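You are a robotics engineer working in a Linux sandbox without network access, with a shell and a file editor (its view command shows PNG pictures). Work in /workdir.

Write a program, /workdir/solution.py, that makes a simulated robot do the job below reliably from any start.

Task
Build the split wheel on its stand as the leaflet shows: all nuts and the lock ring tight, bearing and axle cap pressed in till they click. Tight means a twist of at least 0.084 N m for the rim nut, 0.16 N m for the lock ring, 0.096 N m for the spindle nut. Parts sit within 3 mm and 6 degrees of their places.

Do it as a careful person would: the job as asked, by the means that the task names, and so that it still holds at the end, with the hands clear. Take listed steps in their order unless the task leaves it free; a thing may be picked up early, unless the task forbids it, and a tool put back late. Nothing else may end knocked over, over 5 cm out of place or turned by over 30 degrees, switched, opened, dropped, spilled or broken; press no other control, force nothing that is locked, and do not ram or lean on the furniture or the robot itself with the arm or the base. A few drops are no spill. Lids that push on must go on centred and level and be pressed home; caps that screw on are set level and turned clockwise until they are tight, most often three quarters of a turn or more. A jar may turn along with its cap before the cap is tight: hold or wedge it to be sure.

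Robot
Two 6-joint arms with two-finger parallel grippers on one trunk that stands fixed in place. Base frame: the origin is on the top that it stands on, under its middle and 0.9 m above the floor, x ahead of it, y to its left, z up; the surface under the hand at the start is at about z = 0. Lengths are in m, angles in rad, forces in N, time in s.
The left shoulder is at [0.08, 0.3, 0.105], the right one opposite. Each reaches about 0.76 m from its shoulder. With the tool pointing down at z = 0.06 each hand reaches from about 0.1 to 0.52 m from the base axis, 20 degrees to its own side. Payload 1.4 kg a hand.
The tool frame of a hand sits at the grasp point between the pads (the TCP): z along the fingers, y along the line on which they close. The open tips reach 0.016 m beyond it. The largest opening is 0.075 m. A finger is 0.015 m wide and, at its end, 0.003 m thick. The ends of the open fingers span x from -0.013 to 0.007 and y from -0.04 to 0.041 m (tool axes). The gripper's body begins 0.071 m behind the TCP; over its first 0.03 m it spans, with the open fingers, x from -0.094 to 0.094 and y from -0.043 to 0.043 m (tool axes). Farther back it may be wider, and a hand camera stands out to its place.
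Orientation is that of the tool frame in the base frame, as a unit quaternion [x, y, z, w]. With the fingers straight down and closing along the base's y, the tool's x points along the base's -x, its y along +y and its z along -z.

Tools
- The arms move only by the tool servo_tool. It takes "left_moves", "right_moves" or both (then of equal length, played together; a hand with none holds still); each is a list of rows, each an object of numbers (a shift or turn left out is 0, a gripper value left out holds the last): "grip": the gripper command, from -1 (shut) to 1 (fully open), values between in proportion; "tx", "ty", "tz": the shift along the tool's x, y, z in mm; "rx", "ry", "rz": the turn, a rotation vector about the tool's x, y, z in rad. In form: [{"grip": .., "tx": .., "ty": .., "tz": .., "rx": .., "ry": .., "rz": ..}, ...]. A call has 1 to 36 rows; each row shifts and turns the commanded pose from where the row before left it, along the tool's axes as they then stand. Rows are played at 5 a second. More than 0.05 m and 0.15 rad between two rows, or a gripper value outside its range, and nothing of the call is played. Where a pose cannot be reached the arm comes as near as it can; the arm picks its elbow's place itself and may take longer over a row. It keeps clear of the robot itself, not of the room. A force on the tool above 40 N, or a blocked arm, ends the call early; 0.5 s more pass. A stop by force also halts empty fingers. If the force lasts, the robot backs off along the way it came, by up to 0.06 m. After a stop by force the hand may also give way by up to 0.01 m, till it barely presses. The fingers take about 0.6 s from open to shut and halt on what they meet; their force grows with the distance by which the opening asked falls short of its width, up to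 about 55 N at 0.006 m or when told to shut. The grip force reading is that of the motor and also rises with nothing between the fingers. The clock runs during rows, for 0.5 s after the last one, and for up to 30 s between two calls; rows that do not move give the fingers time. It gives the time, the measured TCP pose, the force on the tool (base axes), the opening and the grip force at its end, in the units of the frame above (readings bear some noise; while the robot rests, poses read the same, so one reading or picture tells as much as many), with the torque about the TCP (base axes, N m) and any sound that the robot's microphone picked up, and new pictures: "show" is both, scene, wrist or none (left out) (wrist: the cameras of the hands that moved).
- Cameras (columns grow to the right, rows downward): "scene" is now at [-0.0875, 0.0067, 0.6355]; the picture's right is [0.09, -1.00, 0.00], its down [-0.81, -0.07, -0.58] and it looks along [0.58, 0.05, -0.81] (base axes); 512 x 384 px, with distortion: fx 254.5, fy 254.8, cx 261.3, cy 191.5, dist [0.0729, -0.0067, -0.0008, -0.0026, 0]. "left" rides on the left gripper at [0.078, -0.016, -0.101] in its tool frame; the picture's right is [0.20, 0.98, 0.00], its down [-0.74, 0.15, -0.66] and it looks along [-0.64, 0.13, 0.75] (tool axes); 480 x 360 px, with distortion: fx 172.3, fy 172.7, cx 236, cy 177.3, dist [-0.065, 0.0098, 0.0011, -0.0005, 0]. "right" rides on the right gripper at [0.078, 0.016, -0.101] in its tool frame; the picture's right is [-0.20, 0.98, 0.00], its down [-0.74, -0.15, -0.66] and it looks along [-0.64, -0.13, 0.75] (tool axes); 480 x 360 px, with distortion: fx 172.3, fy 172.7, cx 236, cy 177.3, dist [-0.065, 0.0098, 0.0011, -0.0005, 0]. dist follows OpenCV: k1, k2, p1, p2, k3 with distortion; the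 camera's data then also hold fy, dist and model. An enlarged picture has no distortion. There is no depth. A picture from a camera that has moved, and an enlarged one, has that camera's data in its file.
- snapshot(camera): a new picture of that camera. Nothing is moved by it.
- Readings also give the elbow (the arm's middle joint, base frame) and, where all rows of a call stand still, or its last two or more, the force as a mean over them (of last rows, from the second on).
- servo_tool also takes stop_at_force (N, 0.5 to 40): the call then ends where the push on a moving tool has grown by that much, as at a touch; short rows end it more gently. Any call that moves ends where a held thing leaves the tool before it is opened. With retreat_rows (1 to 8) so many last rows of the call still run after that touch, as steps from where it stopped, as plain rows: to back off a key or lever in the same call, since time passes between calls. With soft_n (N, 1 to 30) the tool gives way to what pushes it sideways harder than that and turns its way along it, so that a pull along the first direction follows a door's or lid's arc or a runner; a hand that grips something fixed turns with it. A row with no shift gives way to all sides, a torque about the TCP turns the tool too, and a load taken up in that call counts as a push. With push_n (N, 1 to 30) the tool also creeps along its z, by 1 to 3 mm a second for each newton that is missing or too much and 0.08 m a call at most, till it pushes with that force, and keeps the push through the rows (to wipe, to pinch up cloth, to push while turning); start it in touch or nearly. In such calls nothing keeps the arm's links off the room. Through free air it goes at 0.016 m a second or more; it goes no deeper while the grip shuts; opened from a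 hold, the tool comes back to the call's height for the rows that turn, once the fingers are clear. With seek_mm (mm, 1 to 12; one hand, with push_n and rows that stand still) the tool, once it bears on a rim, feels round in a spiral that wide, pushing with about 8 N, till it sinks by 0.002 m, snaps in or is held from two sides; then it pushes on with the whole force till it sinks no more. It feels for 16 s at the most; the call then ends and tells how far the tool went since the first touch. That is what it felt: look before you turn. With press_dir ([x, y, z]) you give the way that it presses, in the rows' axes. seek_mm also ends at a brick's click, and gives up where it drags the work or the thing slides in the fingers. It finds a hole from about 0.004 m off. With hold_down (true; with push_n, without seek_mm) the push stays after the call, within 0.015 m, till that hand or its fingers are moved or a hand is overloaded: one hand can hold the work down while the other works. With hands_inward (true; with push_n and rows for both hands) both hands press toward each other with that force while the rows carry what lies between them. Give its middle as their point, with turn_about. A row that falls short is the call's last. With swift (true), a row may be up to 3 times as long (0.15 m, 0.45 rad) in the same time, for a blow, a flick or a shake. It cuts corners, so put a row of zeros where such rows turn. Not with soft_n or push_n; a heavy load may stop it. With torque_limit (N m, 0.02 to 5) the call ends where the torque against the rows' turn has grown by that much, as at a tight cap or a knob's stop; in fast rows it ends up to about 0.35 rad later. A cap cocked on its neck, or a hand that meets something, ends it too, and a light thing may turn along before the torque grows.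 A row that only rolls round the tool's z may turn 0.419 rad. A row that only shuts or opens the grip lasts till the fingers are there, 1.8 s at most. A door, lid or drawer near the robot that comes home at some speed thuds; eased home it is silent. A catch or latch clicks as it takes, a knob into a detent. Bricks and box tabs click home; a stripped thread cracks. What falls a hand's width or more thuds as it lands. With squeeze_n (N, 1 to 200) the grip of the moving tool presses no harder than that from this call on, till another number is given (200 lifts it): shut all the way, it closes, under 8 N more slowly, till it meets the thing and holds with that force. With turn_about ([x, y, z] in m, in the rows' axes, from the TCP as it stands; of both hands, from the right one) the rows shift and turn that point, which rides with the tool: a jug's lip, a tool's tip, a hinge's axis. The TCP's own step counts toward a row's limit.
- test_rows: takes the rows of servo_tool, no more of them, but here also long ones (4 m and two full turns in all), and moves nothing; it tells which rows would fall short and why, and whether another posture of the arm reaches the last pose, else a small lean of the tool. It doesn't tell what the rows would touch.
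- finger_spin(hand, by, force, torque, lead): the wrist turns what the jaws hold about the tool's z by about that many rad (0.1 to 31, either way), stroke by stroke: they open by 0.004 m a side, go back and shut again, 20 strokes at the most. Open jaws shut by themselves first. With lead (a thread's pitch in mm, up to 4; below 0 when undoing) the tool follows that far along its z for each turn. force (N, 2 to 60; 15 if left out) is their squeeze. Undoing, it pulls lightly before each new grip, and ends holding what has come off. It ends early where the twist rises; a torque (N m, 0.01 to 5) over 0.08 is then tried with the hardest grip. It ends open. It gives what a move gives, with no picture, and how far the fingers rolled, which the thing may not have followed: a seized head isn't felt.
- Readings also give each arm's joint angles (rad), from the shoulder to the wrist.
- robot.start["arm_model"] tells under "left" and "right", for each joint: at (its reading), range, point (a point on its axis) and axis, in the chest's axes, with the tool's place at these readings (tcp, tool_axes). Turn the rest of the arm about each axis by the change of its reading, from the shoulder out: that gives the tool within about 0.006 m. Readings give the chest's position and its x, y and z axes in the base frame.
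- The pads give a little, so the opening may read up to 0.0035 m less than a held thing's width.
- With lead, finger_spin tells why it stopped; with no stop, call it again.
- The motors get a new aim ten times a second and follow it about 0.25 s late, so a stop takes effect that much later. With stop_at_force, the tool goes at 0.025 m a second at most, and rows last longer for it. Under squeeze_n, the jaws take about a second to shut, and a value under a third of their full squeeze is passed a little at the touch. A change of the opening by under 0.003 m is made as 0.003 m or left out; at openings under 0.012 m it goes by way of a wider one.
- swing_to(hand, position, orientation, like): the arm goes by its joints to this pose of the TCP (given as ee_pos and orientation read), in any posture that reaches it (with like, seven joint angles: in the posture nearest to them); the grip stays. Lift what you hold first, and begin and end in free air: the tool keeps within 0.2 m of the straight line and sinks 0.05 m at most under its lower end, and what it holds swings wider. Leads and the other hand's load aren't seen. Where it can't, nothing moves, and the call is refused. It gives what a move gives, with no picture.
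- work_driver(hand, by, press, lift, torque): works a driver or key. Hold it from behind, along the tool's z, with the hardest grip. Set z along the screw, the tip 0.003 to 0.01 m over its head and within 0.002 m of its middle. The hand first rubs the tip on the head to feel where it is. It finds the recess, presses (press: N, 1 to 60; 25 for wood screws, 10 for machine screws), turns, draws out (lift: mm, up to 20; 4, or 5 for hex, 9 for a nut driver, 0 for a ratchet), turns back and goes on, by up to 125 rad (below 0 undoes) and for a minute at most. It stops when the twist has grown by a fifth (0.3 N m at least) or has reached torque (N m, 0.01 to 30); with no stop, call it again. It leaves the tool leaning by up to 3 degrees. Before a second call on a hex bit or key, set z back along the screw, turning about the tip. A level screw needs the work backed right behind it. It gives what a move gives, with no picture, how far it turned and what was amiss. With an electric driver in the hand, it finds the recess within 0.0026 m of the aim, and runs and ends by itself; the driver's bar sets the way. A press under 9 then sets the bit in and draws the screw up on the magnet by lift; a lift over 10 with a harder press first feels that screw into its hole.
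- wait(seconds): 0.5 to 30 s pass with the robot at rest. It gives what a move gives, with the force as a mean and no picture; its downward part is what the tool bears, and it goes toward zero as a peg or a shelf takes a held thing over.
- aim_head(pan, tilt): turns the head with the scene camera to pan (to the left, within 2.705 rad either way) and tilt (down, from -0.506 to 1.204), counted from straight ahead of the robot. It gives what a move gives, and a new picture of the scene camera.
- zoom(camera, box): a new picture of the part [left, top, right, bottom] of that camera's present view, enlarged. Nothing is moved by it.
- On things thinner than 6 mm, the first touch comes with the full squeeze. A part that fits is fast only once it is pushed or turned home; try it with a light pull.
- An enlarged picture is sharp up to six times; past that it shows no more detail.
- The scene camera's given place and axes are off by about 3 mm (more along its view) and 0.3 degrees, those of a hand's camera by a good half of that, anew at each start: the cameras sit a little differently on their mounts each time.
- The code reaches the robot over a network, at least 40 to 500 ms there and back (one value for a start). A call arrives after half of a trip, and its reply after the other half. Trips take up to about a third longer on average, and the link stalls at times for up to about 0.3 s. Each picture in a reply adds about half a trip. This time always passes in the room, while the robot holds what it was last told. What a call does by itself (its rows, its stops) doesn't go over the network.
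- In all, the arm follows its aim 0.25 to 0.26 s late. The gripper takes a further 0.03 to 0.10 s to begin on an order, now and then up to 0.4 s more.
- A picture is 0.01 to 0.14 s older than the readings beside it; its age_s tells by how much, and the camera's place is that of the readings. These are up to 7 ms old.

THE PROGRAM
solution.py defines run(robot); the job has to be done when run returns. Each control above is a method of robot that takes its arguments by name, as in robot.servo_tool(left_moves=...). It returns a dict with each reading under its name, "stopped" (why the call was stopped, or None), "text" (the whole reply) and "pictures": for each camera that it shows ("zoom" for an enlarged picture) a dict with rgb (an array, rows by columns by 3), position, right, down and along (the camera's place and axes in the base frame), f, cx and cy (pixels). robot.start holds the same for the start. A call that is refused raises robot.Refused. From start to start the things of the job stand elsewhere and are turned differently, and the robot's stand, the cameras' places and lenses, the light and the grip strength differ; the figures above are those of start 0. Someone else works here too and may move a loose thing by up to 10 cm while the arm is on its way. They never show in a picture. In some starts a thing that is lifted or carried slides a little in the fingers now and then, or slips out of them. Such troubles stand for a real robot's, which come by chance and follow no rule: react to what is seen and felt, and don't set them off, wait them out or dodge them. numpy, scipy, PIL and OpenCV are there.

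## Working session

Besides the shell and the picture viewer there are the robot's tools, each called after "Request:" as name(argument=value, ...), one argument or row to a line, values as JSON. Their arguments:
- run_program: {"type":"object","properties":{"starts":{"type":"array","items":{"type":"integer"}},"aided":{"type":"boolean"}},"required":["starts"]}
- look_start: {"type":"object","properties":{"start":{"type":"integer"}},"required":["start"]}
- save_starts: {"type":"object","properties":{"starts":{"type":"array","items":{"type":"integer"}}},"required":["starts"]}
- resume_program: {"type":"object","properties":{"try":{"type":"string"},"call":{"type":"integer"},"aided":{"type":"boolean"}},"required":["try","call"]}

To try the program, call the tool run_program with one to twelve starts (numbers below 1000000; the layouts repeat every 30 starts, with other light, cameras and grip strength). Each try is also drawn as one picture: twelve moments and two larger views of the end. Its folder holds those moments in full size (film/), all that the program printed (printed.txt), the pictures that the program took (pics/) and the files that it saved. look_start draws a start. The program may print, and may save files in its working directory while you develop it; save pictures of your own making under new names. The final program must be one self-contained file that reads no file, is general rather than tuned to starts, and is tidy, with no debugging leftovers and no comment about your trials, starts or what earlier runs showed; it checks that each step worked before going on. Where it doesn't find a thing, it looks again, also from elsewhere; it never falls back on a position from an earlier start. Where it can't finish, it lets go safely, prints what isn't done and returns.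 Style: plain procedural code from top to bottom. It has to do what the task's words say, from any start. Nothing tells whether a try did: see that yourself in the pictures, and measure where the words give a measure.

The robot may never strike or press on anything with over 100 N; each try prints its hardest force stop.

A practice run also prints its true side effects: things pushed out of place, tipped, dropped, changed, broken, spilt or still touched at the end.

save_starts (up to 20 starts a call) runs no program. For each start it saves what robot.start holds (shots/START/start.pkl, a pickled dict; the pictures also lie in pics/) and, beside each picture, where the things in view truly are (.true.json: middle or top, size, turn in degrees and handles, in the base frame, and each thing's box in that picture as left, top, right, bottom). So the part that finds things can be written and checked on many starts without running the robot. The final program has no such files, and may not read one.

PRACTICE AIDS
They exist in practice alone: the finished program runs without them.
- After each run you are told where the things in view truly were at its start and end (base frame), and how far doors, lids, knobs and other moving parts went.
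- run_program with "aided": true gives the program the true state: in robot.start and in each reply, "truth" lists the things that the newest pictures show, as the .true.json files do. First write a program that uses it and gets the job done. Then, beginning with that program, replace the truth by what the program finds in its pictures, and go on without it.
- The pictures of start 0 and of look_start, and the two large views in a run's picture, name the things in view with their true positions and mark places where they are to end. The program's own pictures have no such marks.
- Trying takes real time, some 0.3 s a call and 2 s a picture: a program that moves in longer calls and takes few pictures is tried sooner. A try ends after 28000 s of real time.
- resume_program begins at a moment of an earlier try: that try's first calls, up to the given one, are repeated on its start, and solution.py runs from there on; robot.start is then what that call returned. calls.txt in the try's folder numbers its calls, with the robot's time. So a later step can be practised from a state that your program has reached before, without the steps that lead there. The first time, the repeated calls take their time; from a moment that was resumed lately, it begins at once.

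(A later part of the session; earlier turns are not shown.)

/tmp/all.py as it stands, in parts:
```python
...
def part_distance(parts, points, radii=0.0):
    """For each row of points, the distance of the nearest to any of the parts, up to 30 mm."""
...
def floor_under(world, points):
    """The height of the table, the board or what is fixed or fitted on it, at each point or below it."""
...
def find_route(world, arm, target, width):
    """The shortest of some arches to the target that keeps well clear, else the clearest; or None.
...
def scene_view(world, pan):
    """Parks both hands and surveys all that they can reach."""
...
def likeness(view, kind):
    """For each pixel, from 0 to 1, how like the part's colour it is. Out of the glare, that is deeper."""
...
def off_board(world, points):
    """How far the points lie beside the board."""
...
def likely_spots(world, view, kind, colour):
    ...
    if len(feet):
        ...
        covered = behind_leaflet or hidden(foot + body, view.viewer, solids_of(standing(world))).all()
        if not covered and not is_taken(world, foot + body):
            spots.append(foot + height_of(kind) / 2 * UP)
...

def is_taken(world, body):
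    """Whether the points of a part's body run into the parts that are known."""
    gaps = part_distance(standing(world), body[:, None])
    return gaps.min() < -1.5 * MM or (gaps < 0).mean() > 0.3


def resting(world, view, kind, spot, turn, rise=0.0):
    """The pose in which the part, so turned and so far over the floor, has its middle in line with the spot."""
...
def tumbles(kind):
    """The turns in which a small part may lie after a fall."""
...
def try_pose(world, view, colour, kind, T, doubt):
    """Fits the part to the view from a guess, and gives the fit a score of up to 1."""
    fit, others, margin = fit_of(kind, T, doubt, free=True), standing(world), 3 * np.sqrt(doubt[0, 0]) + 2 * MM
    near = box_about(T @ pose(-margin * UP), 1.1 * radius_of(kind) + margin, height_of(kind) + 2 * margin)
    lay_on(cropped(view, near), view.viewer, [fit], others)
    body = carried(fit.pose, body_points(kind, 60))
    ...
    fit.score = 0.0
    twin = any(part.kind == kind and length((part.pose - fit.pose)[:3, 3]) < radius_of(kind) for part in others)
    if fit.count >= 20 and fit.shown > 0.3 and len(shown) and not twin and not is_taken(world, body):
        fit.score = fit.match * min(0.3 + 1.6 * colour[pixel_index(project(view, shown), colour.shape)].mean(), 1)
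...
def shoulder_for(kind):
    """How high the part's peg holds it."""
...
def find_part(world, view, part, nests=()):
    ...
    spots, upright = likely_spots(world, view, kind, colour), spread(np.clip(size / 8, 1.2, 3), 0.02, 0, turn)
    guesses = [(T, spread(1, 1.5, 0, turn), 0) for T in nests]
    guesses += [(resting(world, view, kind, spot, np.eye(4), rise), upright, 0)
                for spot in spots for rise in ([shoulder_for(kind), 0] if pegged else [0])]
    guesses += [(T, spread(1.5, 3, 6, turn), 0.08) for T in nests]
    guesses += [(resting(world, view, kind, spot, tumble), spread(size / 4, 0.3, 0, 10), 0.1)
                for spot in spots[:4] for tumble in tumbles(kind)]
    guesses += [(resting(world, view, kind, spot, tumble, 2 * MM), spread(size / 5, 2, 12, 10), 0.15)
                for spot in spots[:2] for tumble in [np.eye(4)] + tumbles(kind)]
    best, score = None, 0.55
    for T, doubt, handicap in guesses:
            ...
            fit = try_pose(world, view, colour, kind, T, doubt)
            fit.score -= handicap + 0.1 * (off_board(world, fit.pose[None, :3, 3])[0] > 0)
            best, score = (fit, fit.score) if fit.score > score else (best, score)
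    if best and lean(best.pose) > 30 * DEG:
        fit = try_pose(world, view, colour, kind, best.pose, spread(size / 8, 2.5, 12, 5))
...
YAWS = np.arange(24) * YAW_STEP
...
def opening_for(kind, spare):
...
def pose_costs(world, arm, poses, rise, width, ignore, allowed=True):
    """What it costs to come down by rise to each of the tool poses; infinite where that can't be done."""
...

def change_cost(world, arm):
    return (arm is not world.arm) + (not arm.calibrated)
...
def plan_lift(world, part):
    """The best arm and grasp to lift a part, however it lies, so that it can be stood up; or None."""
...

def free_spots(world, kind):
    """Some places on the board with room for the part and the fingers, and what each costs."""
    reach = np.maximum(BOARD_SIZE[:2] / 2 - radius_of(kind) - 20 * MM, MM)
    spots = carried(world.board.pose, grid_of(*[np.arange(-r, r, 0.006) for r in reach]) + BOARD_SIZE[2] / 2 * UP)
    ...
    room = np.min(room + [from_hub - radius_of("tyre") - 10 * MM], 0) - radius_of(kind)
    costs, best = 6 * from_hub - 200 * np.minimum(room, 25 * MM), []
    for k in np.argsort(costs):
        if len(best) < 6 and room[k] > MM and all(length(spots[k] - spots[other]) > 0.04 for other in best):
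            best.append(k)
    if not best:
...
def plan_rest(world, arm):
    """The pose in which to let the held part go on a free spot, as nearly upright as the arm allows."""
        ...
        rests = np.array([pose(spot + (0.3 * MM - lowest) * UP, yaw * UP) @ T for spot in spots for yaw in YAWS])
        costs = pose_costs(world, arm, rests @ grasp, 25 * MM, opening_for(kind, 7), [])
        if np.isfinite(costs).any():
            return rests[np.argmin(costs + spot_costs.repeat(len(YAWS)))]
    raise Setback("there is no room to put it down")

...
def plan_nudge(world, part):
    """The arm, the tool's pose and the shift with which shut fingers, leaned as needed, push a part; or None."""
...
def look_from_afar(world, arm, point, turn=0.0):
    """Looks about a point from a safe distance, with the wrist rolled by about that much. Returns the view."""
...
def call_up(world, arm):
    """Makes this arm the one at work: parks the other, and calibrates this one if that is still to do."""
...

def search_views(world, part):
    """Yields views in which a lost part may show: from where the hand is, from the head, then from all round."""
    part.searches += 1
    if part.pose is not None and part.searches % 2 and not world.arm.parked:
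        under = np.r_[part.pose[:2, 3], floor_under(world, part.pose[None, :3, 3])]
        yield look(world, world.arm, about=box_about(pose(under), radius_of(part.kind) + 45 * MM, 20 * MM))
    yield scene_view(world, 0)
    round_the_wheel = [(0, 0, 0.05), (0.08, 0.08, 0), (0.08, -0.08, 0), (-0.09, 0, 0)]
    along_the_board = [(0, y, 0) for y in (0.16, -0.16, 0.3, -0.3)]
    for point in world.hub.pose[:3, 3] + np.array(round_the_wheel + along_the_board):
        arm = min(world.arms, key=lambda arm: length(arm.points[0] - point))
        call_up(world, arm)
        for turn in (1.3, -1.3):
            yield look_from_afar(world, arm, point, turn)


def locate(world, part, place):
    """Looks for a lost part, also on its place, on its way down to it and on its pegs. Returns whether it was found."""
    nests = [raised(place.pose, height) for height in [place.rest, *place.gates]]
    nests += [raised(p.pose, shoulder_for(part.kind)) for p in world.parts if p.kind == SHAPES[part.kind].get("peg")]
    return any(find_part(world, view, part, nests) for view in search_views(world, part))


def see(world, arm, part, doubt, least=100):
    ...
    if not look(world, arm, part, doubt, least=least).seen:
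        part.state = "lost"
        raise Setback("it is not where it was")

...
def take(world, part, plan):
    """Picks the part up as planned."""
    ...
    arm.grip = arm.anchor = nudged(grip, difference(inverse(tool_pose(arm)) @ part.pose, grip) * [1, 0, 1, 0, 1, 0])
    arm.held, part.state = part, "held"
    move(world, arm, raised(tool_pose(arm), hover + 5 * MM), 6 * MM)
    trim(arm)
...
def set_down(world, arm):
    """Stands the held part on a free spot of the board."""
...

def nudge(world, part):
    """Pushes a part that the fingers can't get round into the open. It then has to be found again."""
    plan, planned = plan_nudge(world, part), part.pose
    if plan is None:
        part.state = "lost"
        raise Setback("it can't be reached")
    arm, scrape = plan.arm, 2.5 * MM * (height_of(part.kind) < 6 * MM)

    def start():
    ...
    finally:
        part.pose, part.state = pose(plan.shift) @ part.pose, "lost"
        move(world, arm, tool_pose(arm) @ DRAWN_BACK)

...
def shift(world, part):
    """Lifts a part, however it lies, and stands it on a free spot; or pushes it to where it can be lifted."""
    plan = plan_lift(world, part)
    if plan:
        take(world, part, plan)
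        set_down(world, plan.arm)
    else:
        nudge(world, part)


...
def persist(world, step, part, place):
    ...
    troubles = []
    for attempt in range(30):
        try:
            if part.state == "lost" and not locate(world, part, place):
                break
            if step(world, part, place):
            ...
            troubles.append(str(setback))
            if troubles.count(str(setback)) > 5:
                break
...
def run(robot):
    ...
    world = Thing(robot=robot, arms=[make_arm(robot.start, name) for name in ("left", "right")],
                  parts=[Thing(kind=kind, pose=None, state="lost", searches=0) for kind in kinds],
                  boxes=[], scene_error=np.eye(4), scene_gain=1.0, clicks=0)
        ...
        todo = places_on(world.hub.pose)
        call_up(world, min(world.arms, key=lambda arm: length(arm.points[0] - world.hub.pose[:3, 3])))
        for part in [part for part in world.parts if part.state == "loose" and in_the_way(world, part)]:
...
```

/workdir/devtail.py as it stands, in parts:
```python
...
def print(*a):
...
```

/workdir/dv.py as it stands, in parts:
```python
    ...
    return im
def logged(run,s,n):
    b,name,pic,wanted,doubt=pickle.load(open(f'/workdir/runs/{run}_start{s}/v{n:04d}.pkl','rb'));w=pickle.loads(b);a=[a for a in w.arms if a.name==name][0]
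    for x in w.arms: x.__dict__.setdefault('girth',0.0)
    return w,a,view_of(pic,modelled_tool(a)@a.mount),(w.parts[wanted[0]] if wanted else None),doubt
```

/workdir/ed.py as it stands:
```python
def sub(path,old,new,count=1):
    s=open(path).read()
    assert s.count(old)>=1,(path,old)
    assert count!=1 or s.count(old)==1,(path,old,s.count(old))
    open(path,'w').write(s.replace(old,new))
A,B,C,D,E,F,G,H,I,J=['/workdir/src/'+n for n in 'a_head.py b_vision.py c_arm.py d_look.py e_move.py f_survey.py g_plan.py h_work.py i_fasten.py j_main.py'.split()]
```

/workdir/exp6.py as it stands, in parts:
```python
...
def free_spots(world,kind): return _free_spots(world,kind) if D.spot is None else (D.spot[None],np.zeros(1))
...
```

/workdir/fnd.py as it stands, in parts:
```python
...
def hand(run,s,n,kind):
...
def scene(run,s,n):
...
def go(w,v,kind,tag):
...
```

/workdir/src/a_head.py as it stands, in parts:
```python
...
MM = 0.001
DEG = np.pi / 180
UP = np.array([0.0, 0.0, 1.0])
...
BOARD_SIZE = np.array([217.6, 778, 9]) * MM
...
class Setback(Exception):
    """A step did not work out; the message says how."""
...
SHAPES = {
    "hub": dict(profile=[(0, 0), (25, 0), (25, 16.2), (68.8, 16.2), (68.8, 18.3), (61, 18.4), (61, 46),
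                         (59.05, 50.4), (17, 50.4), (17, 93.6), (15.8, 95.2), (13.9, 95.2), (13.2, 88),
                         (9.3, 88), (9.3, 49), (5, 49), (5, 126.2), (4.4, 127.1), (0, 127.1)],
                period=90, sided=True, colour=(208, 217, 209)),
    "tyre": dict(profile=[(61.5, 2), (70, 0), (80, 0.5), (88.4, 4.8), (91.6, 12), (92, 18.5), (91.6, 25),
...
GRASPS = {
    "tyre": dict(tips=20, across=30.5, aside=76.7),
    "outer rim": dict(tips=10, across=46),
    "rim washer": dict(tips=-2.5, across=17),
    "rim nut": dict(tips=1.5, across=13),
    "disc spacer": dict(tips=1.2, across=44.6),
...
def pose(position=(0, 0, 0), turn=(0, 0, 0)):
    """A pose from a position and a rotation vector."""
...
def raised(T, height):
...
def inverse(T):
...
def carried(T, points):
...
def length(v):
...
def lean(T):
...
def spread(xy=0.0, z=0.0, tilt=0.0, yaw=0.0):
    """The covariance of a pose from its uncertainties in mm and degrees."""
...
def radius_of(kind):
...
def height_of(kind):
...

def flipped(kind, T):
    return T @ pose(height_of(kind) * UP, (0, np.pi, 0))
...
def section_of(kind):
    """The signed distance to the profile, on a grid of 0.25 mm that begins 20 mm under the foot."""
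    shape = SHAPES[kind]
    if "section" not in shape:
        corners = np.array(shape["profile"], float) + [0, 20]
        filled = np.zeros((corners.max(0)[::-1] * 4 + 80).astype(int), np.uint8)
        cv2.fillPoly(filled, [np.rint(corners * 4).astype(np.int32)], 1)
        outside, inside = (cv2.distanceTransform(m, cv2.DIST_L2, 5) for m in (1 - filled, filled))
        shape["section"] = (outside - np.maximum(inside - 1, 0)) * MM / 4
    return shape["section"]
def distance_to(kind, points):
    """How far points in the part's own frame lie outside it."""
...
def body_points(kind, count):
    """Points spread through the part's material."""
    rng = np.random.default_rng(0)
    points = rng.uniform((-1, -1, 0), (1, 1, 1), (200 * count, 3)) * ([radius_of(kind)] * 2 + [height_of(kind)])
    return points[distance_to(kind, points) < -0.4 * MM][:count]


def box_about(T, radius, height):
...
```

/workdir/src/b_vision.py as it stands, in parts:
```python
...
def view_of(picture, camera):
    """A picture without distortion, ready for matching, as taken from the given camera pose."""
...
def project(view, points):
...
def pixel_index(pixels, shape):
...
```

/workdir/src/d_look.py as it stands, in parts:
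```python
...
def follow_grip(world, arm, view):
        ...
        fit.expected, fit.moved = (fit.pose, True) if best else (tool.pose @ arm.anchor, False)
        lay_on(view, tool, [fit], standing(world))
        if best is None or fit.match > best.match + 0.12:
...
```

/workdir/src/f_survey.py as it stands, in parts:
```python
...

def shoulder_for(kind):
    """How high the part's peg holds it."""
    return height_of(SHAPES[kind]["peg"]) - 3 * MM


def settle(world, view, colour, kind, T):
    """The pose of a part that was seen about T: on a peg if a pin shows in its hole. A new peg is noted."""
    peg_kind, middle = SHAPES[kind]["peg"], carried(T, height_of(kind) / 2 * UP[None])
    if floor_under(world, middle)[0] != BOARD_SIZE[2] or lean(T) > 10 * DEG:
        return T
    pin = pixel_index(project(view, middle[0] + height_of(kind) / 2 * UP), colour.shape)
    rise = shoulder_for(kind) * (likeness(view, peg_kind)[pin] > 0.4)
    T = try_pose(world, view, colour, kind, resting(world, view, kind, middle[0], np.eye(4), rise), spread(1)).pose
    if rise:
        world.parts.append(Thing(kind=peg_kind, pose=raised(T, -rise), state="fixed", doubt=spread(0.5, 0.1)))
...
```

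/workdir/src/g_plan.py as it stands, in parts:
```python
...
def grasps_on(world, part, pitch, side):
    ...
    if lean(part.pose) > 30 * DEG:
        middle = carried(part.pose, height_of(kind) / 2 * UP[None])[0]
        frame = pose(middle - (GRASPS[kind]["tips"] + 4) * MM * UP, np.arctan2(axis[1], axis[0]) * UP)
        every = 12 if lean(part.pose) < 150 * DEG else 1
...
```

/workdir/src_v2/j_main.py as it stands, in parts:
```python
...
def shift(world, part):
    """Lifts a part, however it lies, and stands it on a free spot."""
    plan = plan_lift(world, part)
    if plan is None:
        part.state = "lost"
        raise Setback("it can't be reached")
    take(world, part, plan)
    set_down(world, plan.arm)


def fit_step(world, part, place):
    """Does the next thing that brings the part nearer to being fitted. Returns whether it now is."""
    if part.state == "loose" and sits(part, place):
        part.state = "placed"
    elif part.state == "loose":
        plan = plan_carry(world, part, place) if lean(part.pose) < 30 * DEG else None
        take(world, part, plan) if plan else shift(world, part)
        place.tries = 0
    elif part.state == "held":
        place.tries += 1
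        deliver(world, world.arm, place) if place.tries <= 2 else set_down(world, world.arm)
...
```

```bash
cd /workdir; cp -r src src_v5; export OMP_NUM_THREADS=1 OPENBLAS_NUM_THREADS=1; cat > /tmp/e1.py <<'E'
exec(open('/workdir/ed.py').read())
# a part cannot share its room with a known one
sub(F,'''        if not covered and not is_taken(world, foot + body):''','''        if not covered and not is_taken(world, kind, pose(foot)):''')
sub(F,'''def is_taken(world, body):
    """Whether the points of a part's body run into the parts that are known."""
    gaps = part_distance(standing(world), body[:, None])
    return gaps.min() < -1.5 * MM or (gaps < 0).mean() > 0.3
''','''def is_taken(world, kind, T):
    """Whether a part in this pose would run into the parts that are known."""
    gaps = part_distance(standing(world), carried(T, body_points(kind, 60))[:, None])
    near = [part for part in standing(world) if length((part.pose - T)[:3, 3]) < radius_of(kind)]
    inside = [distance_to(kind, carried(inverse(T) @ part.pose, body_points(part.kind, 60))).min() for part in near]
    return min([gaps.min()] + inside) < -1.5 * MM or (gaps < 0).mean() > 0.3 or any(part.kind == kind for part in near)
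''')
sub(F,'''    twin = any(part.kind == kind and length((part.pose - fit.pose)[:3, 3]) < radius_of(kind) for part in others)
    if fit.count >= 20 and fit.shown > 0.3 and len(shown) and not twin and not is_taken(world, body):''','''    if fit.count >= 20 and fit.shown > 0.3 and len(shown) and not is_taken(world, kind, fit.pose):''')
sub(F,'''    fit, others, margin = fit_of(kind, T, doubt, free=True), standing(world), 3 * np.sqrt(doubt[0, 0]) + 2 * MM''','''    fit, margin = fit_of(kind, T, doubt, free=True), 3 * np.sqrt(doubt[0, 0]) + 2 * MM''')
sub(F,'''[fit], others)''','''[fit], standing(world))''')
sub(A,'''    rng = np.random.default_rng(0)
    points = rng.uniform((-1, -1, 0), (1, 1, 1), (200 * count, 3)) * ([radius_of(kind)] * 2 + [height_of(kind)])
    return points[distance_to(kind, points) < -0.4 * MM][:count]
''','''    shape = SHAPES[kind]
    if "body" not in shape:
        points = np.random.default_rng(0).uniform((-1, -1, 0), (1, 1, 1), (12000, 3))
        points *= [radius_of(kind), radius_of(kind), height_of(kind)]
        shape["body"] = points[distance_to(kind, points) < -0.4 * MM]
    return shape["body"][:count]
''')
sub(F,'''    guesses += [(resting(world, view, kind, spot, tumble, 2 * MM), spread(size / 5, 2, 12, 10), 0.15)
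                for spot in spots[:2] for tumble in [np.eye(4)] + tumbles(kind)]
''','''    guesses += [(resting(world, view, kind, spot, tumble, rise + 2 * MM), spread(size / 5, 2, 12, 10), 0.15)
                for spot in spots[:2] for tumble in [np.eye(4)] + tumbles(kind) for rise in rises]
''')
sub(F,'''    guesses = [(T, spread(1, 1.5, 0, turn), 0) for T in nests]
    guesses += [(resting(world, view, kind, spot, np.eye(4), rise), upright, 0)
                for spot in spots for rise in ([shoulder_for(kind), 0] if pegged else [0])]
''','''    rises = [shoulder_for(kind), 0] if pegged else [0]
    guesses = [(T, spread(1, 1.5, 0, turn), 0) for T in nests]
    guesses += [(resting(world, view, kind, spot, np.eye(4), rise), upright, 0) for spot in spots for rise in rises]
''')
sub(F,'''            fit.score -= handicap + 0.1 * (off_board(world, fit.pose[None, :3, 3])[0] > 0)
''','''            fit.score -= handicap + 0.1 * (off_board(world, fit.pose[None, :3, 3])[0] > 0)
            fit.score -= 0.08 * sum(length((missed - fit.pose)[:3, 3]) < 5 * MM for missed in part.misses)
''')
sub(J,'''state="lost", searches=0)''','''state="lost", misses=[], searched=[])''')
sub(H,'''def search_views(world, part):
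    """Yields views in which a lost part may show: from where the hand is, from the head, then from all round."""
    part.searches += 1
    if part.pose is not None and part.searches % 2 and not world.arm.parked:
        under = np.r_[part.pose[:2, 3], floor_under(world, part.pose[None, :3, 3])]
        yield look(world, world.arm, about=box_about(pose(under), radius_of(part.kind) + 45 * MM, 20 * MM))
    yield scene_view(world, 0)
    round_the_wheel = [(0, 0, 0.05), (0.08, 0.08, 0), (0.08, -0.08, 0), (-0.09, 0, 0)]
    along_the_board = [(0, y, 0) for y in (0.16, -0.16, 0.3, -0.3)]
    for point in world.hub.pose[:3, 3] + np.array(round_the_wheel + along_the_board):
        arm = min(world.arms, key=lambda arm: length(arm.points[0] - point))
        call_up(world, arm)
        for turn in (1.3, -1.3):
            yield look_from_afar(world, arm, point, turn)
''','''def search_views(world, part):
    """Yields views in which a lost part may show: from where the hand is, from the head, then from all round.

    Where an earlier search for it ended in a mistake, the outlooks that it did not come to are taken first.
    """
    last = world.hub.pose[:3, 3] if part.pose is None else part.pose[:3, 3]
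    if part.pose is not None and part.searched[-1:] != ["hand"] and not world.arm.parked:
        part.searched.append("hand")
        under = np.r_[last[:2], floor_under(world, last[None])]
        yield look(world, world.arm, about=box_about(pose(under), radius_of(part.kind) + 45 * MM, 20 * MM))
    round_the_wheel = [(0, 0, 0.05), (0.08, 0.08, 0), (0.08, -0.08, 0), (-0.09, 0, 0)]
    along_the_board = [(0, y, 0) for y in (0.16, -0.16, 0.3, -0.3)]
    points = sorted(world.hub.pose[:3, 3] + round_the_wheel + along_the_board, key=lambda point: length(point - last))
    outlooks = ["head"] + [(*point, turn) for point in points for turn in (1.3, -1.3)]
    for outlook in sorted(outlooks, key=part.searched.count):
        part.searched.append(outlook)
        if outlook == "head":
            yield scene_view(world, 0)
        else:
            call_up(world, nearest_arm(world, outlook[:3]))
            yield look_from_afar(world, world.arm, np.array(outlook[:3]), outlook[3])
'''.replace("sorted(world.hub.pose[:3, 3] + round_the_wheel + along_the_board, key","sorted(world.hub.pose[:3, 3] + (round_the_wheel + along_the_board), key"))
sub(H,'''        part.state = "lost"
        raise Setback("it is not where it was")''','''        part.state, part.misses = "lost", part.misses + [part.pose]
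        raise Setback("it is not where it was")''')
sub(H,'''    arm.held, part.state = part, "held"
''','''    arm.held, part.state, part.misses, part.searched = part, "held", [], []
''')
sub(G,'''def change_cost(world, arm):''','''def nearest_arm(world, point):
    return min(world.arms, key=lambda arm: length(arm.points[0] - point))


def change_cost(world, arm):''')
sub(J,'''call_up(world, min(world.arms, key=lambda arm: length(arm.points[0] - world.hub.pose[:3, 3])))''','''call_up(world, nearest_arm(world, world.hub.pose[:3, 3]))''')
sub(G,'''def free_spots(world, kind):
    """Some places on the board with room for the part and the fingers, and what each costs."""
    reach''','''def free_spots(world, arm):
    """Some places on the board with room for the held part and the fingers, and what each costs.

    They should be in easy reach of this arm and of the arm that is nearest to the wheel.
    """
    kind = arm.held.kind
    reach''')
sub(G,'''    costs, best = 6 * from_hub - 200 * np.minimum(room, 25 * MM), []
''','''    costs, best = 6 * from_hub - 200 * np.minimum(room, 25 * MM), []
    for user in (arm, nearest_arm(world, world.hub.pose[:3, 3])):
        costs += 30 * np.maximum(length((spots - user.points[0])[:, :2]) - 0.42, 0)
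''')
sub(G,'free_spots(world, kind)\n    for tilt','free_spots(world, arm)\n    for tilt')
sub(G,'''        costs = pose_costs(world, arm, rests @ grasp, 25 * MM, opening_for(kind, 7), [])
        if np.isfinite(costs).any():
            return rests[np.argmin(costs + spot_costs.repeat(len(YAWS)))]
''','''        costs = pose_costs(world, arm, rests @ grasp, 25 * MM, opening_for(kind, 7), []) + spot_costs.repeat(len(YAWS))
        for rest in rests[np.argsort(costs)[:np.isfinite(costs).sum()]][:12:3]:
            if find_route(world, arm, raised(rest, 25 * MM) @ grasp, arm.width) is not None:
                return rest
''')
sub(H,'''def nudge(world, part):
    """Pushes a part that the fingers can't get round into the open. It then has to be found again."""
    plan, planned = plan_nudge(world, part), part.pose
    if plan is None:
        part.state = "lost"
        raise Setback("it can't be reached")
    arm, scrape = plan.arm, 2.5 * MM * (height_of(part.kind) < 6 * MM)
''','''def nudge(world, part, plan):
    """Pushes a part that the fingers can't get round into the open. It then has to be found again."""
    arm, planned, scrape = plan.arm, part.pose, 2.5 * MM * (height_of(part.kind) < 6 * MM)
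''')
sub(H,'''        part.pose, part.state = pose(plan.shift) @ part.pose, "lost"
''','''        part.pose, part.state, part.searched = pose(plan.shift) @ part.pose, "lost", []
''')
sub(J,'''    """Lifts a part, however it lies, and stands it on a free spot; or pushes it to where it can be lifted."""
    plan = plan_lift(world, part)
    if plan:
        take(world, part, plan)
        set_down(world, plan.arm)
    else:
        nudge(world, part)
''','''    """Lifts a part, however it lies, and stands it on a free spot.

    One that is hemmed in is pushed into the open instead, or else freed of a neighbour.
    """
    def gap(other):
        return length((other.pose - part.pose)[:2, 3]) - radius_of(other.kind) - radius_of(part.kind)

    neighbours = [other for other in standing(world, [part]) if other.state == "loose" and gap(other) < 40 * MM]
    for chosen in [part] + sorted(neighbours, key=gap):
        if plan := plan_lift(world, chosen):
            take(world, chosen, plan)
            set_down(world, plan.arm)
            return
        if chosen is part and (plan := plan_nudge(world, part)):
            nudge(world, part, plan)
            return
    part.state = "lost"
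    raise Setback("it can't be reached")
''')
sub(J,'''        try:
            if part.state == "lost" and not''','''        try:
            if world.arm.held and world.arm.held is not part:
                set_down(world, world.arm)
            if part.state == "lost" and not''')
sub(J,'troubles.count(str(setback)) > 5','troubles.count(str(setback)) > 7')
sub(J,'for attempt in range(30):','for attempt in range(40):')
E
python3 /tmp/e1.py && sed -i 's/state=.lost.,searches=0/state="lost",misses=[],searched=[]/' dv.py exp6.py && python3 - <<'E'
s=open('/workdir/dv.py').read()
s=s.replace("    for x in w.arms: x.__dict__.setdefault('girth',0.0)\n","    upgrade(w)\n").replace("def logged(","def upgrade(w):\n    for x in w.arms: x.__dict__.setdefault('girth',0.0)\n    for p in w.parts: p.__dict__.setdefault('misses',[]);p.__dict__.setdefault('searched',[])\n    return w\ndef logged(")
open('/workdir/dv.py','w').write(s)
s=open('/workdir/fnd.py').read().replace("w=pickle.loads(b)\n","w=upgrade(pickle.loads(b))\n");open('/workdir/fnd.py','w').write(s)
E
cat > /tmp/t1.py <<'E'
import sys;sys.path.insert(0,'/workdir')
from fnd import *
for s,n in((2,122),(6,210),(7,138),(7,154),(4,124)):
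    w,a,v,_,_=logged('015',s,n);t=time.time()
    try: r=plan_rest(w,a);print(s,n,a.name,a.held.kind,r[:3,3]*1000,lean(r)/DEG,'%.1fs'%(time.time()-t))
    except Setback as e: print(s,n,e)
go(*scene('015',0,141),'hub bearing','bearing scene')
go(*hand('015',0,146,'hub bearing'),'hub bearing','bearing hand')
print(sorted(glob.glob('runs/015_start6/s*.pkl')))
go(*scene('015',6,70),'brake rotor','rotor scene') if os.path.exists('runs/015_start6/s0070.pkl') else 0
E
python3 /tmp/t1.py; grep -n 'rotor' runs/015_start6/log.txt | grep 'find\|DROP\|PRINT' | cut -c1-150 | head -12
```

```text
2 122 right disc spacer [257.4  -27.56   9.3 ] 0.0 0.6s
6 210 left spacer tube [235.41 386.46   9.3 ] 0.0 4.2s
7 138 right wide washer [280.26 -48.58  12.98] 0.0 2.4s
7 154 right wide washer [280.26 -48.58  12.42] 0.0 0.7s
4 124 there is no room to put it down
12:  13    9.1 find brake rotor [265.2 -275.3 19.0] yaw -0 lean 0 TRUTH [262.0 -279.0 24.0] t0 y-90.0 1.3s
64:  28   58.0   DROP brake rotor [264.9 -271.8 98.0] yaw -0
67:  30   61.0 PRINT Trouble with the brake rotor: it slipped out of the fingers.
75:  33   64.1  find brake rotor False 1.1s
81:  45   75.5  find brake rotor [265.4 -269.9 18.1] yaw -0 lean 12 TRUTH [260.0 -271.0 25.0] t12 y-88.0 2.4s
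100:  53  103.0   DROP brake rotor [263.2 -261.7 160.7] yaw -0
103:  55  105.8 PRINT Trouble with the brake rotor: it slipped out of the fingers.
115:  69  117.3  find brake rotor False 2.4s
122:  71  128.1  find brake rotor False 1.4s
127:  73  135.7  find brake rotor False 1.5s
134:  75  142.6  find brake rotor False 2.6s
139:  77  150.0  find brake rotor False 1.7sTraceback (most recent call last):
  File "/tmp/t1.py", line 7, in <module>
    go(*scene('015',0,141),'hub bearing','bearing scene')
        ~~~~~^^^^^^^^^^^^^
  File "/workdir/fnd.py", line 7, in scene
    b,pics=pickle.load(open(f'runs/{run}_start{s}/s{n:04d}.pkl','rb'));w=upgrade(pickle.loads(b))
                       ~~~~^^^^^^^^^^^^^^^^^^^^^^^^^^^^^^^^^^^^^^^^^^
FileNotFoundError: [Errno 2] No such file or directory: 'runs/015_start0/s0141.pkl'
```

```bash
cd /workdir; ls runs/015_start0/s*.pkl runs/015_start6/s*.pkl; ls runs/015_start0/v014*; ls runs/015_start6/v00[67]*; du -sh runs; ls -la runs/015_start0/s0013.pkl; df -h /workdir | tail -1
```

```text
runs/015_start0/s0013.pkl
runs/015_start6/s0013.pkl
runs/015_start0/v0143.jpg
runs/015_start0/v0143.pkl
runs/015_start0/v0146.jpg
runs/015_start0/v0146.pkl
runs/015_start0/v0148.jpg
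runs/015_start0/v0148.pkl
runs/015_start6/v0071.jpg
runs/015_start6/v0071.pkl
runs/015_start6/v0073.jpg
runs/015_start6/v0073.pkl
runs/015_start6/v0075.jpg
runs/015_start6/v0075.pkl
runs/015_start6/v0077.jpg
runs/015_start6/v0077.pkl
runs/015_start6/v0079.jpg
runs/015_start6/v0079.pkl
3.5G	runs
-rw-r--r-- 1 agent agent 5939747 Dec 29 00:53 runs/015_start0/s0013.pkl
/dev/vda        252G  5.1G   77G   7% /
```

```bash
cd /workdir; export OMP_NUM_THREADS=1 OPENBLAS_NUM_THREADS=1; python3 - <<'E'
s=open('/workdir/fnd.py').read()
s=s.replace("def go(","""def scene2(run,s,n,state,kind):
    _,v=scene(run,s,13);d=f'runs/{run}_start{s}/'
    b=pickle.load(open(d+state+'.pkl','rb'));w=upgrade(b if isinstance(b,Thing) else pickle.loads(b[0]))
    for a in w.arms: a.held=None
    for p in w.parts:
        if p.state=='held': p.state='lost'
    if not any(p.kind==kind and p.state=='lost' for p in w.parts): [p for p in w.parts if p.kind==kind][0].state='lost'
    v=view_of(dict(rgb=cv2.imread(d+'s%04d.jpg'%n)[...,::-1].copy(),f=v.f,cx=v.centre[0],cy=v.centre[1]),w.scene_error@v.pose)
    v.viewer,v.gain=viewer_at(v.pose,spread()),w.scene_gain;return w,v
def go(""",1);open('/workdir/fnd.py','w').write(s)
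E
cat > /tmp/t1.py <<'E'
import sys;sys.path.insert(0,'/workdir')
from fnd import *
go(*scene2('015',0,141,'cp0129','hub bearing'),'hub bearing','bearing scene')
go(*hand('015',0,146,'hub bearing'),'hub bearing','bearing hand')
go(*scene2('015',6,69,'v0071','brake rotor'),'brake rotor','rotor scene')
for n in(71,73,75,77): go(*hand('015',6,n,'brake rotor'),'brake rotor',n)
go(*scene2('015',1,96,'cp0084','rim nut'),'rim nut','nut scene')
for s,n,kind in((1,101,'rim nut'),(3,140,'rim washer'),(8,92,'rim nut')):
    fs=sorted(glob.glob(f'runs/015_start{s}/v*.pkl'));print([f[-8:-4] for f in fs if abs(int(f[-8:-4])-n)<25])
E
python3 /tmp/t1.py; python3 - <<'E'
import cv2,numpy as np
a=cv2.imread('/workdir/runs/015_start6/s0069.jpg')[400:900,1150:1750];b=cv2.imread('/workdir/runs/015_start0/s0141.jpg')[250:750,400:1000];c=cv2.imread('/workdir/runs/015_start9/s0146.jpg')[400:900,400:1000]
cv2.imwrite('/tmp/m.png',np.hstack([a,b,c]))
E
```

```text
bearing scene False 2.4s
bearing hand False 3.1s
rotor scene False 2.0s
71 False 0.8s
73 False 1.2s
75 False 1.5s
77 False 1.2s
nut scene (array([404.07, -63.77,  15.45]), np.float64(89.99999999999999)) 2.4s
['0077', '0079', '0081', '0084', '0098', '0101', '0117', '0120']
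['0116', '0118', '0120', '0122', '0124', '0143', '0160']
['0068', '0070', '0072', '0075', '0095']
```

View /tmp/m.png

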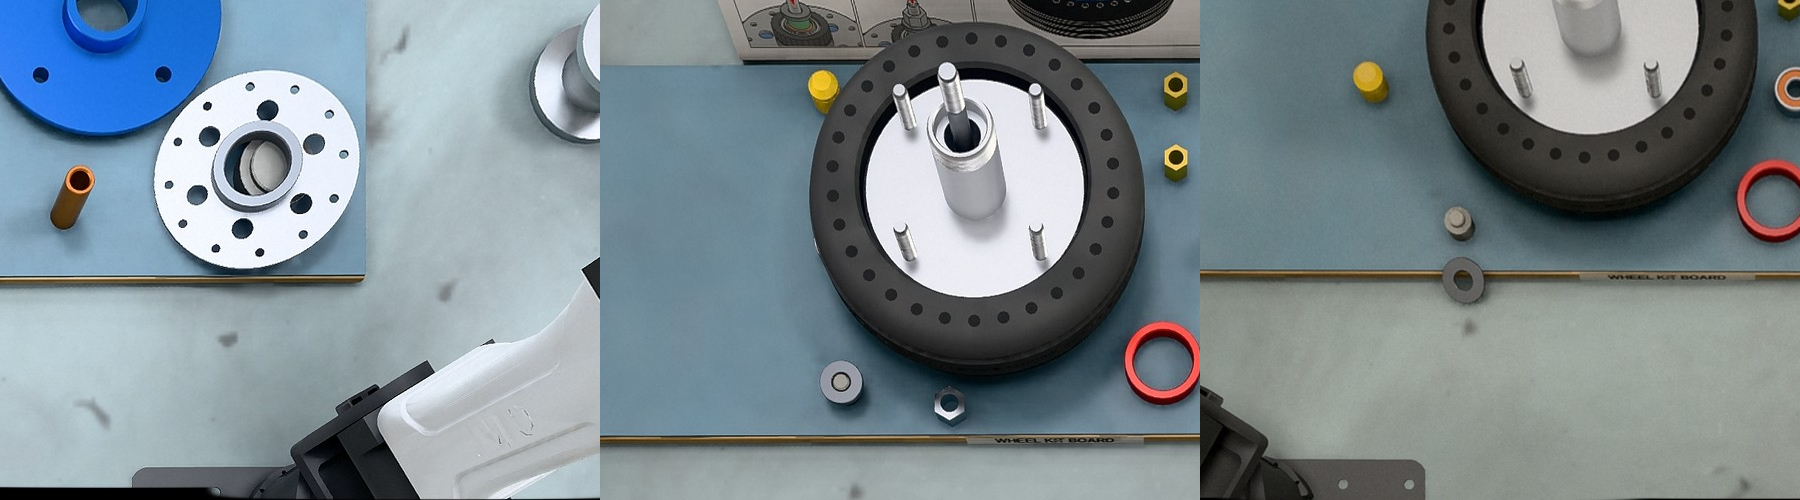

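```bash
cd /workdir; export OMP_NUM_THREADS=1 OPENBLAS_NUM_THREADS=1; cat > /tmp/t2.py <<'E'
import sys;sys.path.insert(0,'/workdir')
import dv
from fnd import *
_t=dv.try_pose
def tp(world,view,colour,kind,T,doubt):
    f=_t(world,view,colour,kind,T,doubt);print('  try',T[:3,3]*1000,'%.0f'%(lean(T)/DEG),'->',f.pose[:3,3]*1000,'lean %.0f m %.2f n %d shown %.2f taken %s score %.2f'%(lean(f.pose)/DEG,f.match,f.count,f.shown,is_taken(world,kind,f.pose),f.score));return f
dv.try_pose=tp
if __name__=='__main__':
  go(*scene2('015',6,69,'v0071','brake rotor'),'brake rotor','rotor scene')
  go(*scene2('015',9,146,'v0148','wide washer'),'wide washer','ww scene')
  go(*hand('015',9,151,'wide washer'),'wide washer','ww hand')
E
python3 /tmp/t2.py | cut -c1-150 | awk 'NR<14 || /scene|hand/ || ($NF>0.3)'
```

```text
  try [401.91 196.71  19.  ] 0 -> [395.73 203.76  19.  ] lean 0 m 0.34 n 190 shown 0.71 taken True score 0.00
  try [410. 200.   9.] 0 -> [404.01 205.33   9.  ] lean 0 m 0.32 n 172 shown 0.66 taken True score 0.00
  try [218.93 108.17  19.  ] 0 -> [220.56 108.55  19.  ] lean 0 m 0.23 n 277 shown 0.90 taken False score 0.18
  try [224. 110.   9.] 0 -> [224.78 110.75   9.  ] lean 0 m 0.19 n 274 shown 0.90 taken False score 0.15
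  try [230.74 173.1   19.  ] 0 -> [227.92 179.9   19.  ] lean 0 m 0.18 n 295 shown 0.99 taken False score 0.12
  try [236. 176.   9.] 0 -> [224.25 182.41   9.  ] lean 0 m 0.21 n 276 shown 0.93 taken False score 0.16
  try [401.91  49.14  19.  ] 0 -> [402.63  47.03  19.  ] lean 0 m 0.30 n 199 shown 0.73 taken False score 0.30
  try [410.  50.   9.] 0 -> [407.34  46.98   9.  ] lean 0 m 0.33 n 193 shown 0.71 taken False score 0.33
  try [400.29 196.05  21.  ] 0 -> [393.57 196.4   20.83] lean 10 m 0.35 n 172 shown 0.64 taken True score 0.00
  try [408.38 199.34  11.  ] 0 -> [401.89 199.36  10.83] lean 10 m 0.36 n 168 shown 0.64 taken True score 0.00
  try [217.92 107.8   21.  ] 0 -> [240.52  70.01  21.45] lean 17 m 0.40 n 249 shown 0.80 taken False score 0.36
  try [222.99 109.63  11.  ] 0 -> [244.88  71.49  11.33] lean 19 m 0.35 n 235 shown 0.77 taken False score 0.33
rotor scene False 1.9s
  try [235.17 168.32  27.  ] 0 -> [235.25 168.6   27.  ] lean 0 m 0.51 n 45 shown 1.00 taken False score 0.51
  try [239.92 170.84  18.  ] 0 -> [240.02 171.09  18.  ] lean 0 m 0.53 n 40 shown 0.91 taken False score 0.53
  try [362.43 105.95  68.5 ] 0 -> [362.59 106.73  68.5 ] lean 0 m 0.42 n 24 shown 0.55 taken False score 0.42
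  try [250.1   -9.06  18.  ] 0 -> [249.29  -9.15  18.  ] lean 0 m 0.36 n 45 shown 1.00 taken False score 0.36
  try [368.62  85.29  68.5 ] 0 -> [369.29  85.9   68.5 ] lean 0 m 0.39 n 28 shown 0.64 taken False score 0.39
  try [206.98 170.43  13.5 ] 0 -> [207.3  169.48  13.5 ] lean 0 m 0.73 n 45 shown 1.00 taken False score 0.73
  try [211.21 172.92   4.5 ] 0 -> [210.83 171.54   4.5 ] lean 0 m 0.59 n 44 shown 1.00 taken False score 0.59
  try [351.91  85.19  87.25] 0 -> [354.93  84.19  87.25] lean 0 m 0.33 n 30 shown 0.67 taken False score 0.33
  try [359.1   86.62  78.25] 0 -> [359.2   86.09  78.25] lean 0 m 0.39 n 23 shown 0.52 taken False score 0.39
  try [250.1  -78.87  18.  ] 0 -> [248.12 -81.33  18.  ] lean 0 m 0.33 n 45 shown 1.00 taken False score 0.33
  try [255. -80.   9.] 0 -> [253.46 -81.64   9.  ] lean 0 m 0.34 n 44 shown 1.00 taken False score 0.34
  try [311.32 159.16  73.29] 0 -> [309.35 160.13  73.29] lean 0 m 0.38 n 45 shown 1.00 taken False score 0.38
  try [377.96  98.86  67.  ] 0 -> [379.01  99.34  67.  ] lean 0 m 0.38 n 32 shown 0.74 taken False score 0.38
  try [327.64 159.13  73.42] 0 -> [327.97 157.48  73.42] lean 0 m 0.34 n 44 shown 1.00 taken False score 0.34
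  try [234.11 167.77  29.  ] 0 -> [233.74 168.65  28.98] lean 5 m 0.31 n 45 shown 1.00 taken False score 0.31
  try [238.86 170.28  20.  ] 0 -> [238.57 172.46  20.28] lean 5 m 0.45 n 44 shown 1.00 taken False score 0.45
ww scene (array([207.3 , 169.48,  13.5 ]), np.float64(0.0)) 2.0s
  try [204.29 170.82  13.5 ] 0 -> [206.19 170.65  13.5 ] lean 0 m 0.37 n 81 shown 1.00 taken False score 0.37
  try [210.32 170.27   4.5 ] 0 -> [209.56 170.35   4.5 ] lean 0 m 0.47 n 77 shown 1.00 taken False score 0.47
  try [203.38 186.21   9.  ] 0 -> [201.84 186.4    9.  ] lean 0 m 0.31 n 81 shown 1.00 taken False score 0.31
  try [209.17 186.67   0.  ] 0 -> [207.82 186.58  -0.  ] lean 0 m 0.36 n 76 shown 1.00 taken False score 0.36
  try [203.38 150.96   9.  ] 0 -> [201.4  154.02   9.  ] lean 0 m 0.33 n 81 shown 1.00 taken False score 0.33
  try [209.17 149.17   0.  ] 0 -> [208.02 145.82  -0.  ] lean 0 m 0.32 n 75 shown 1.00 taken False score 0.32
  try [202.95 170.94  15.5 ] 0 -> [204.09 170.97  15.49] lean 8 m 0.57 n 82 shown 1.00 taken False score 0.57
  try [208.98 170.39   6.5 ] 0 -> [210.76 170.27   6.19] lean 18 m 0.78 n 77 shown 1.00 taken False score 0.78
ww hand False 1.1s
```

```bash
cd /workdir; export OMP_NUM_THREADS=1 OPENBLAS_NUM_THREADS=1; cat > /tmp/e2.py <<'E'
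exec(open('/workdir/ed.py').read())
sub(F,'''        if not covered and not is_taken(world, kind, pose(foot)):''','''        if not covered and not all(is_taken(world, kind, pose(foot + rise * UP)) for rise in rises_for(kind)):''')
sub(F,'''def shoulder_for(kind):
    """How high the part's peg holds it."""
    return height_of(SHAPES[kind]["peg"]) - 3 * MM
''','''def shoulder_for(kind):
    """How high the part's peg holds it."""
    return height_of(SHAPES[kind]["peg"]) - 3 * MM


def rises_for(kind):
    """How far over the floor the part may lie: on its peg's shoulder, on the floor itself, or on the peg's pin."""
    return [shoulder_for(kind), 0, shoulder_for(kind) + 3 * MM] if "peg" in SHAPES[kind] else [0]
''')
sub(F,'''    rises = [shoulder_for(kind), 0] if pegged else [0]
''','''    rises = rises_for(kind)[:2]
''')
sub(F,'''    near = [part for part in standing(world) if length((part.pose - T)[:3, 3]) < radius_of(kind)]
''','''    near = [part for part in standing(world) if length(middle_of(part.kind, part.pose) - middle_of(kind, T)) < radius_of(kind)]
''')
sub(A,'''def flipped(kind, T):''','''def middle_of(kind, T):
    return T[:3, 3] + T[:3, 2] * height_of(kind) / 2


def flipped(kind, T):''')
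sub(G,'''        middle = carried(part.pose, height_of(kind) / 2 * UP[None])[0]
        frame = pose(middle - (GRASPS''','''        frame = pose(middle_of(kind, part.pose) - (GRASPS''')
sub(F,'''    peg_kind, middle = SHAPES[kind]["peg"], carried(T, height_of(kind) / 2 * UP[None])
    if floor_under(world, middle)[0] != BOARD_SIZE[2] or lean(T) > 10 * DEG:
        return T
    pin = pixel_index(project(view, middle[0] + height_of(kind) / 2 * UP), colour.shape)
    rise = shoulder_for(kind) * (likeness(view, peg_kind)[pin] > 0.4)
    T = try_pose(world, view, colour, kind, resting(world, view, kind, middle[0], np.eye(4), rise), spread(1)).pose
''','''    peg_kind, middle = SHAPES[kind]["peg"], middle_of(kind, T)
    if floor_under(world, middle[None])[0] != BOARD_SIZE[2] or lean(T) > 2 * DEG:
        return T
    pin = pixel_index(project(view, middle + height_of(kind) / 2 * UP), colour.shape)
    rise = shoulder_for(kind) * (likeness(view, peg_kind)[pin] > 0.4)
    T = try_pose(world, view, colour, kind, resting(world, view, kind, middle, np.eye(4), rise), spread(1)).pose
''')
E
python3 /tmp/e2.py; cat > /tmp/t3.py <<'E'
exec(open('/tmp/t2.py').read().split("if __name__")[0])
go(*scene2('015',6,69,'v0071','brake rotor'),'brake rotor','rotor scene')
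go(*hand('015',6,33,'brake rotor'),'brake rotor','rotor hand')
go(*scene2('015',1,96,'cp0084','rim nut'),'rim nut','nut scene')
E
python3 /tmp/t3.py | cut -c1-150 | awk '/scene|hand/ || ($NF>0.35)'; grep -n 'find\|DROP' runs/015_start1/log.txt | sed -n '20,30p' | cut -c1-150
```

```text
  try [ 259.1  -256.94   21.  ] 0 -> [ 261.71 -260.74   21.76] lean 11 m 0.83 n 284 shown 0.99 taken False score 0.83
rotor scene (array([ 261.71, -260.74,   21.76]), np.float64(11.356161848616456)) 1.3s
rotor hand False 0.8s
  try [409.33 -62.17   9.  ] 0 -> [409.86 -61.98   9.  ] lean 0 m 0.53 n 34 shown 0.71 taken False score 0.53
  try [368.17 -16.67   9.  ] 0 -> [366.85 -16.49   9.  ] lean 0 m 0.37 n 38 shown 0.79 taken False score 0.37
  try [394.17 -16.67   9.  ] 0 -> [393.94 -16.13   9.  ] lean 0 m 0.62 n 40 shown 0.83 taken False score 0.57
  try [394.17 -60.     9.  ] 0 -> [393.88 -59.22   9.  ] lean 0 m 0.68 n 40 shown 0.83 taken False score 0.62
  try [366.   5.   9.] 0 -> [365.97   6.39   9.  ] lean 0 m 0.50 n 20 shown 0.42 taken False score 0.46
  try [350.83 -14.5    9.  ] 0 -> [350.27 -15.59   9.  ] lean 0 m 0.61 n 41 shown 0.85 taken False score 0.44
  try [403.12 -16.62  15.5 ] 90 -> [405.14 -15.74  15.52] lean 90 m 0.59 n 27 shown 0.56 taken False score 0.55
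  try [412.45 -19.12  15.5 ] 90 -> [414.65 -20.24  15.53] lean 90 m 0.50 n 28 shown 0.58 taken False score 0.41
  try [403.12 -62.01  15.5 ] 90 -> [404.07 -60.86  15.51] lean 90 m 0.57 n 30 shown 0.62 taken False score 0.57
  try [412.45 -64.51  15.5 ] 90 -> [414.17 -65.53  15.52] lean 90 m 0.57 n 28 shown 0.58 taken False score 0.47
  try [362.05 -16.62  15.5 ] 90 -> [361.72 -15.83  15.5 ] lean 90 m 0.43 n 30 shown 0.62 taken False score 0.42
  try [362.72 -19.12  15.5 ] 90 -> [362.53 -16.22  15.5 ] lean 90 m 0.48 n 29 shown 0.60 taken False score 0.44
  try [371.38 -19.12  15.5 ] 90 -> [371.39 -19.45  15.5 ] lean 90 m 0.43 n 28 shown 0.58 taken False score 0.38
  try [401.5  -16.56  17.5 ] 90 -> [402.63 -16.1   18.39] lean 95 m 0.52 n 27 shown 0.56 taken False score 0.50
  try [401.5  -61.81  17.5 ] 90 -> [402.55 -60.21  18.23] lean 97 m 0.66 n 35 shown 0.73 taken False score 0.64
  try [410.83 -64.31  17.5 ] 90 -> [411.09 -64.51  17.76] lean 84 m 0.47 n 34 shown 0.71 taken False score 0.41
nut scene (array([393.88, -59.22,   9.  ]), np.float64(0.0)) 2.4s
27:  13    8.8 find rim washer [313.8 424.6 18.0] yaw -0 lean 0 TRUTH [312.0 422.0 19.0] t0 y-90.0 2.1s
28:  13    8.8 find rim washer [393.9 424.3 18.0] yaw -0 lean 0 TRUTH [392.0 422.0 19.0] t0 y-90.0 2.4s
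137:  57  111.6  find tyre [289.5 298.6 9.0] yaw -0 lean 0 TRUTH [288.0 297.0 28.0] t0 y-90.0 0.3s
206:  96  159.5  find rim nut [402.4 -22.7 15.5] yaw 83 lean 90 TRUTH [402.0 -18.0 14.0] t0 y-90.0 1.8s
225: 101  177.3  find rim nut [365.5 7.3 9.0] yaw 28 lean 0 TRUTH [365.0 5.0 14.0] t0 y-60.0 0.4s
243: 115  188.8  find rim nut [402.5 -22.7 15.5] yaw 83 lean 90 TRUTH [402.0 -18.0 14.0] t0 y-90.0 2.2s
262: 120  207.4  find rim nut [365.4 7.2 9.0] yaw 28 lean 0 TRUTH [365.0 5.0 14.0] t0 y-60.0 0.4s
280: 134  219.3  find rim nut [362.2 -19.4 15.4] yaw 92 lean 90 TRUTH [360.0 -18.0 14.0] t0 y-90.0 1.9s
306: 144  243.5  find rim nut [365.5 7.6 9.0] yaw 26 lean 0 TRUTH [365.0 5.0 14.0] t0 y-60.0 0.9s
324: 158  256.4  find rim nut [403.6 -19.6 15.4] yaw 91 lean 90 TRUTH [402.0 -18.0 14.0] t0 y-90.0 1.9s
343: 163  275.3  find rim nut [365.6 7.5 9.0] yaw -30 lean 0 TRUTH [365.0 5.0 14.0] t0 y-60.0 0.4s
```

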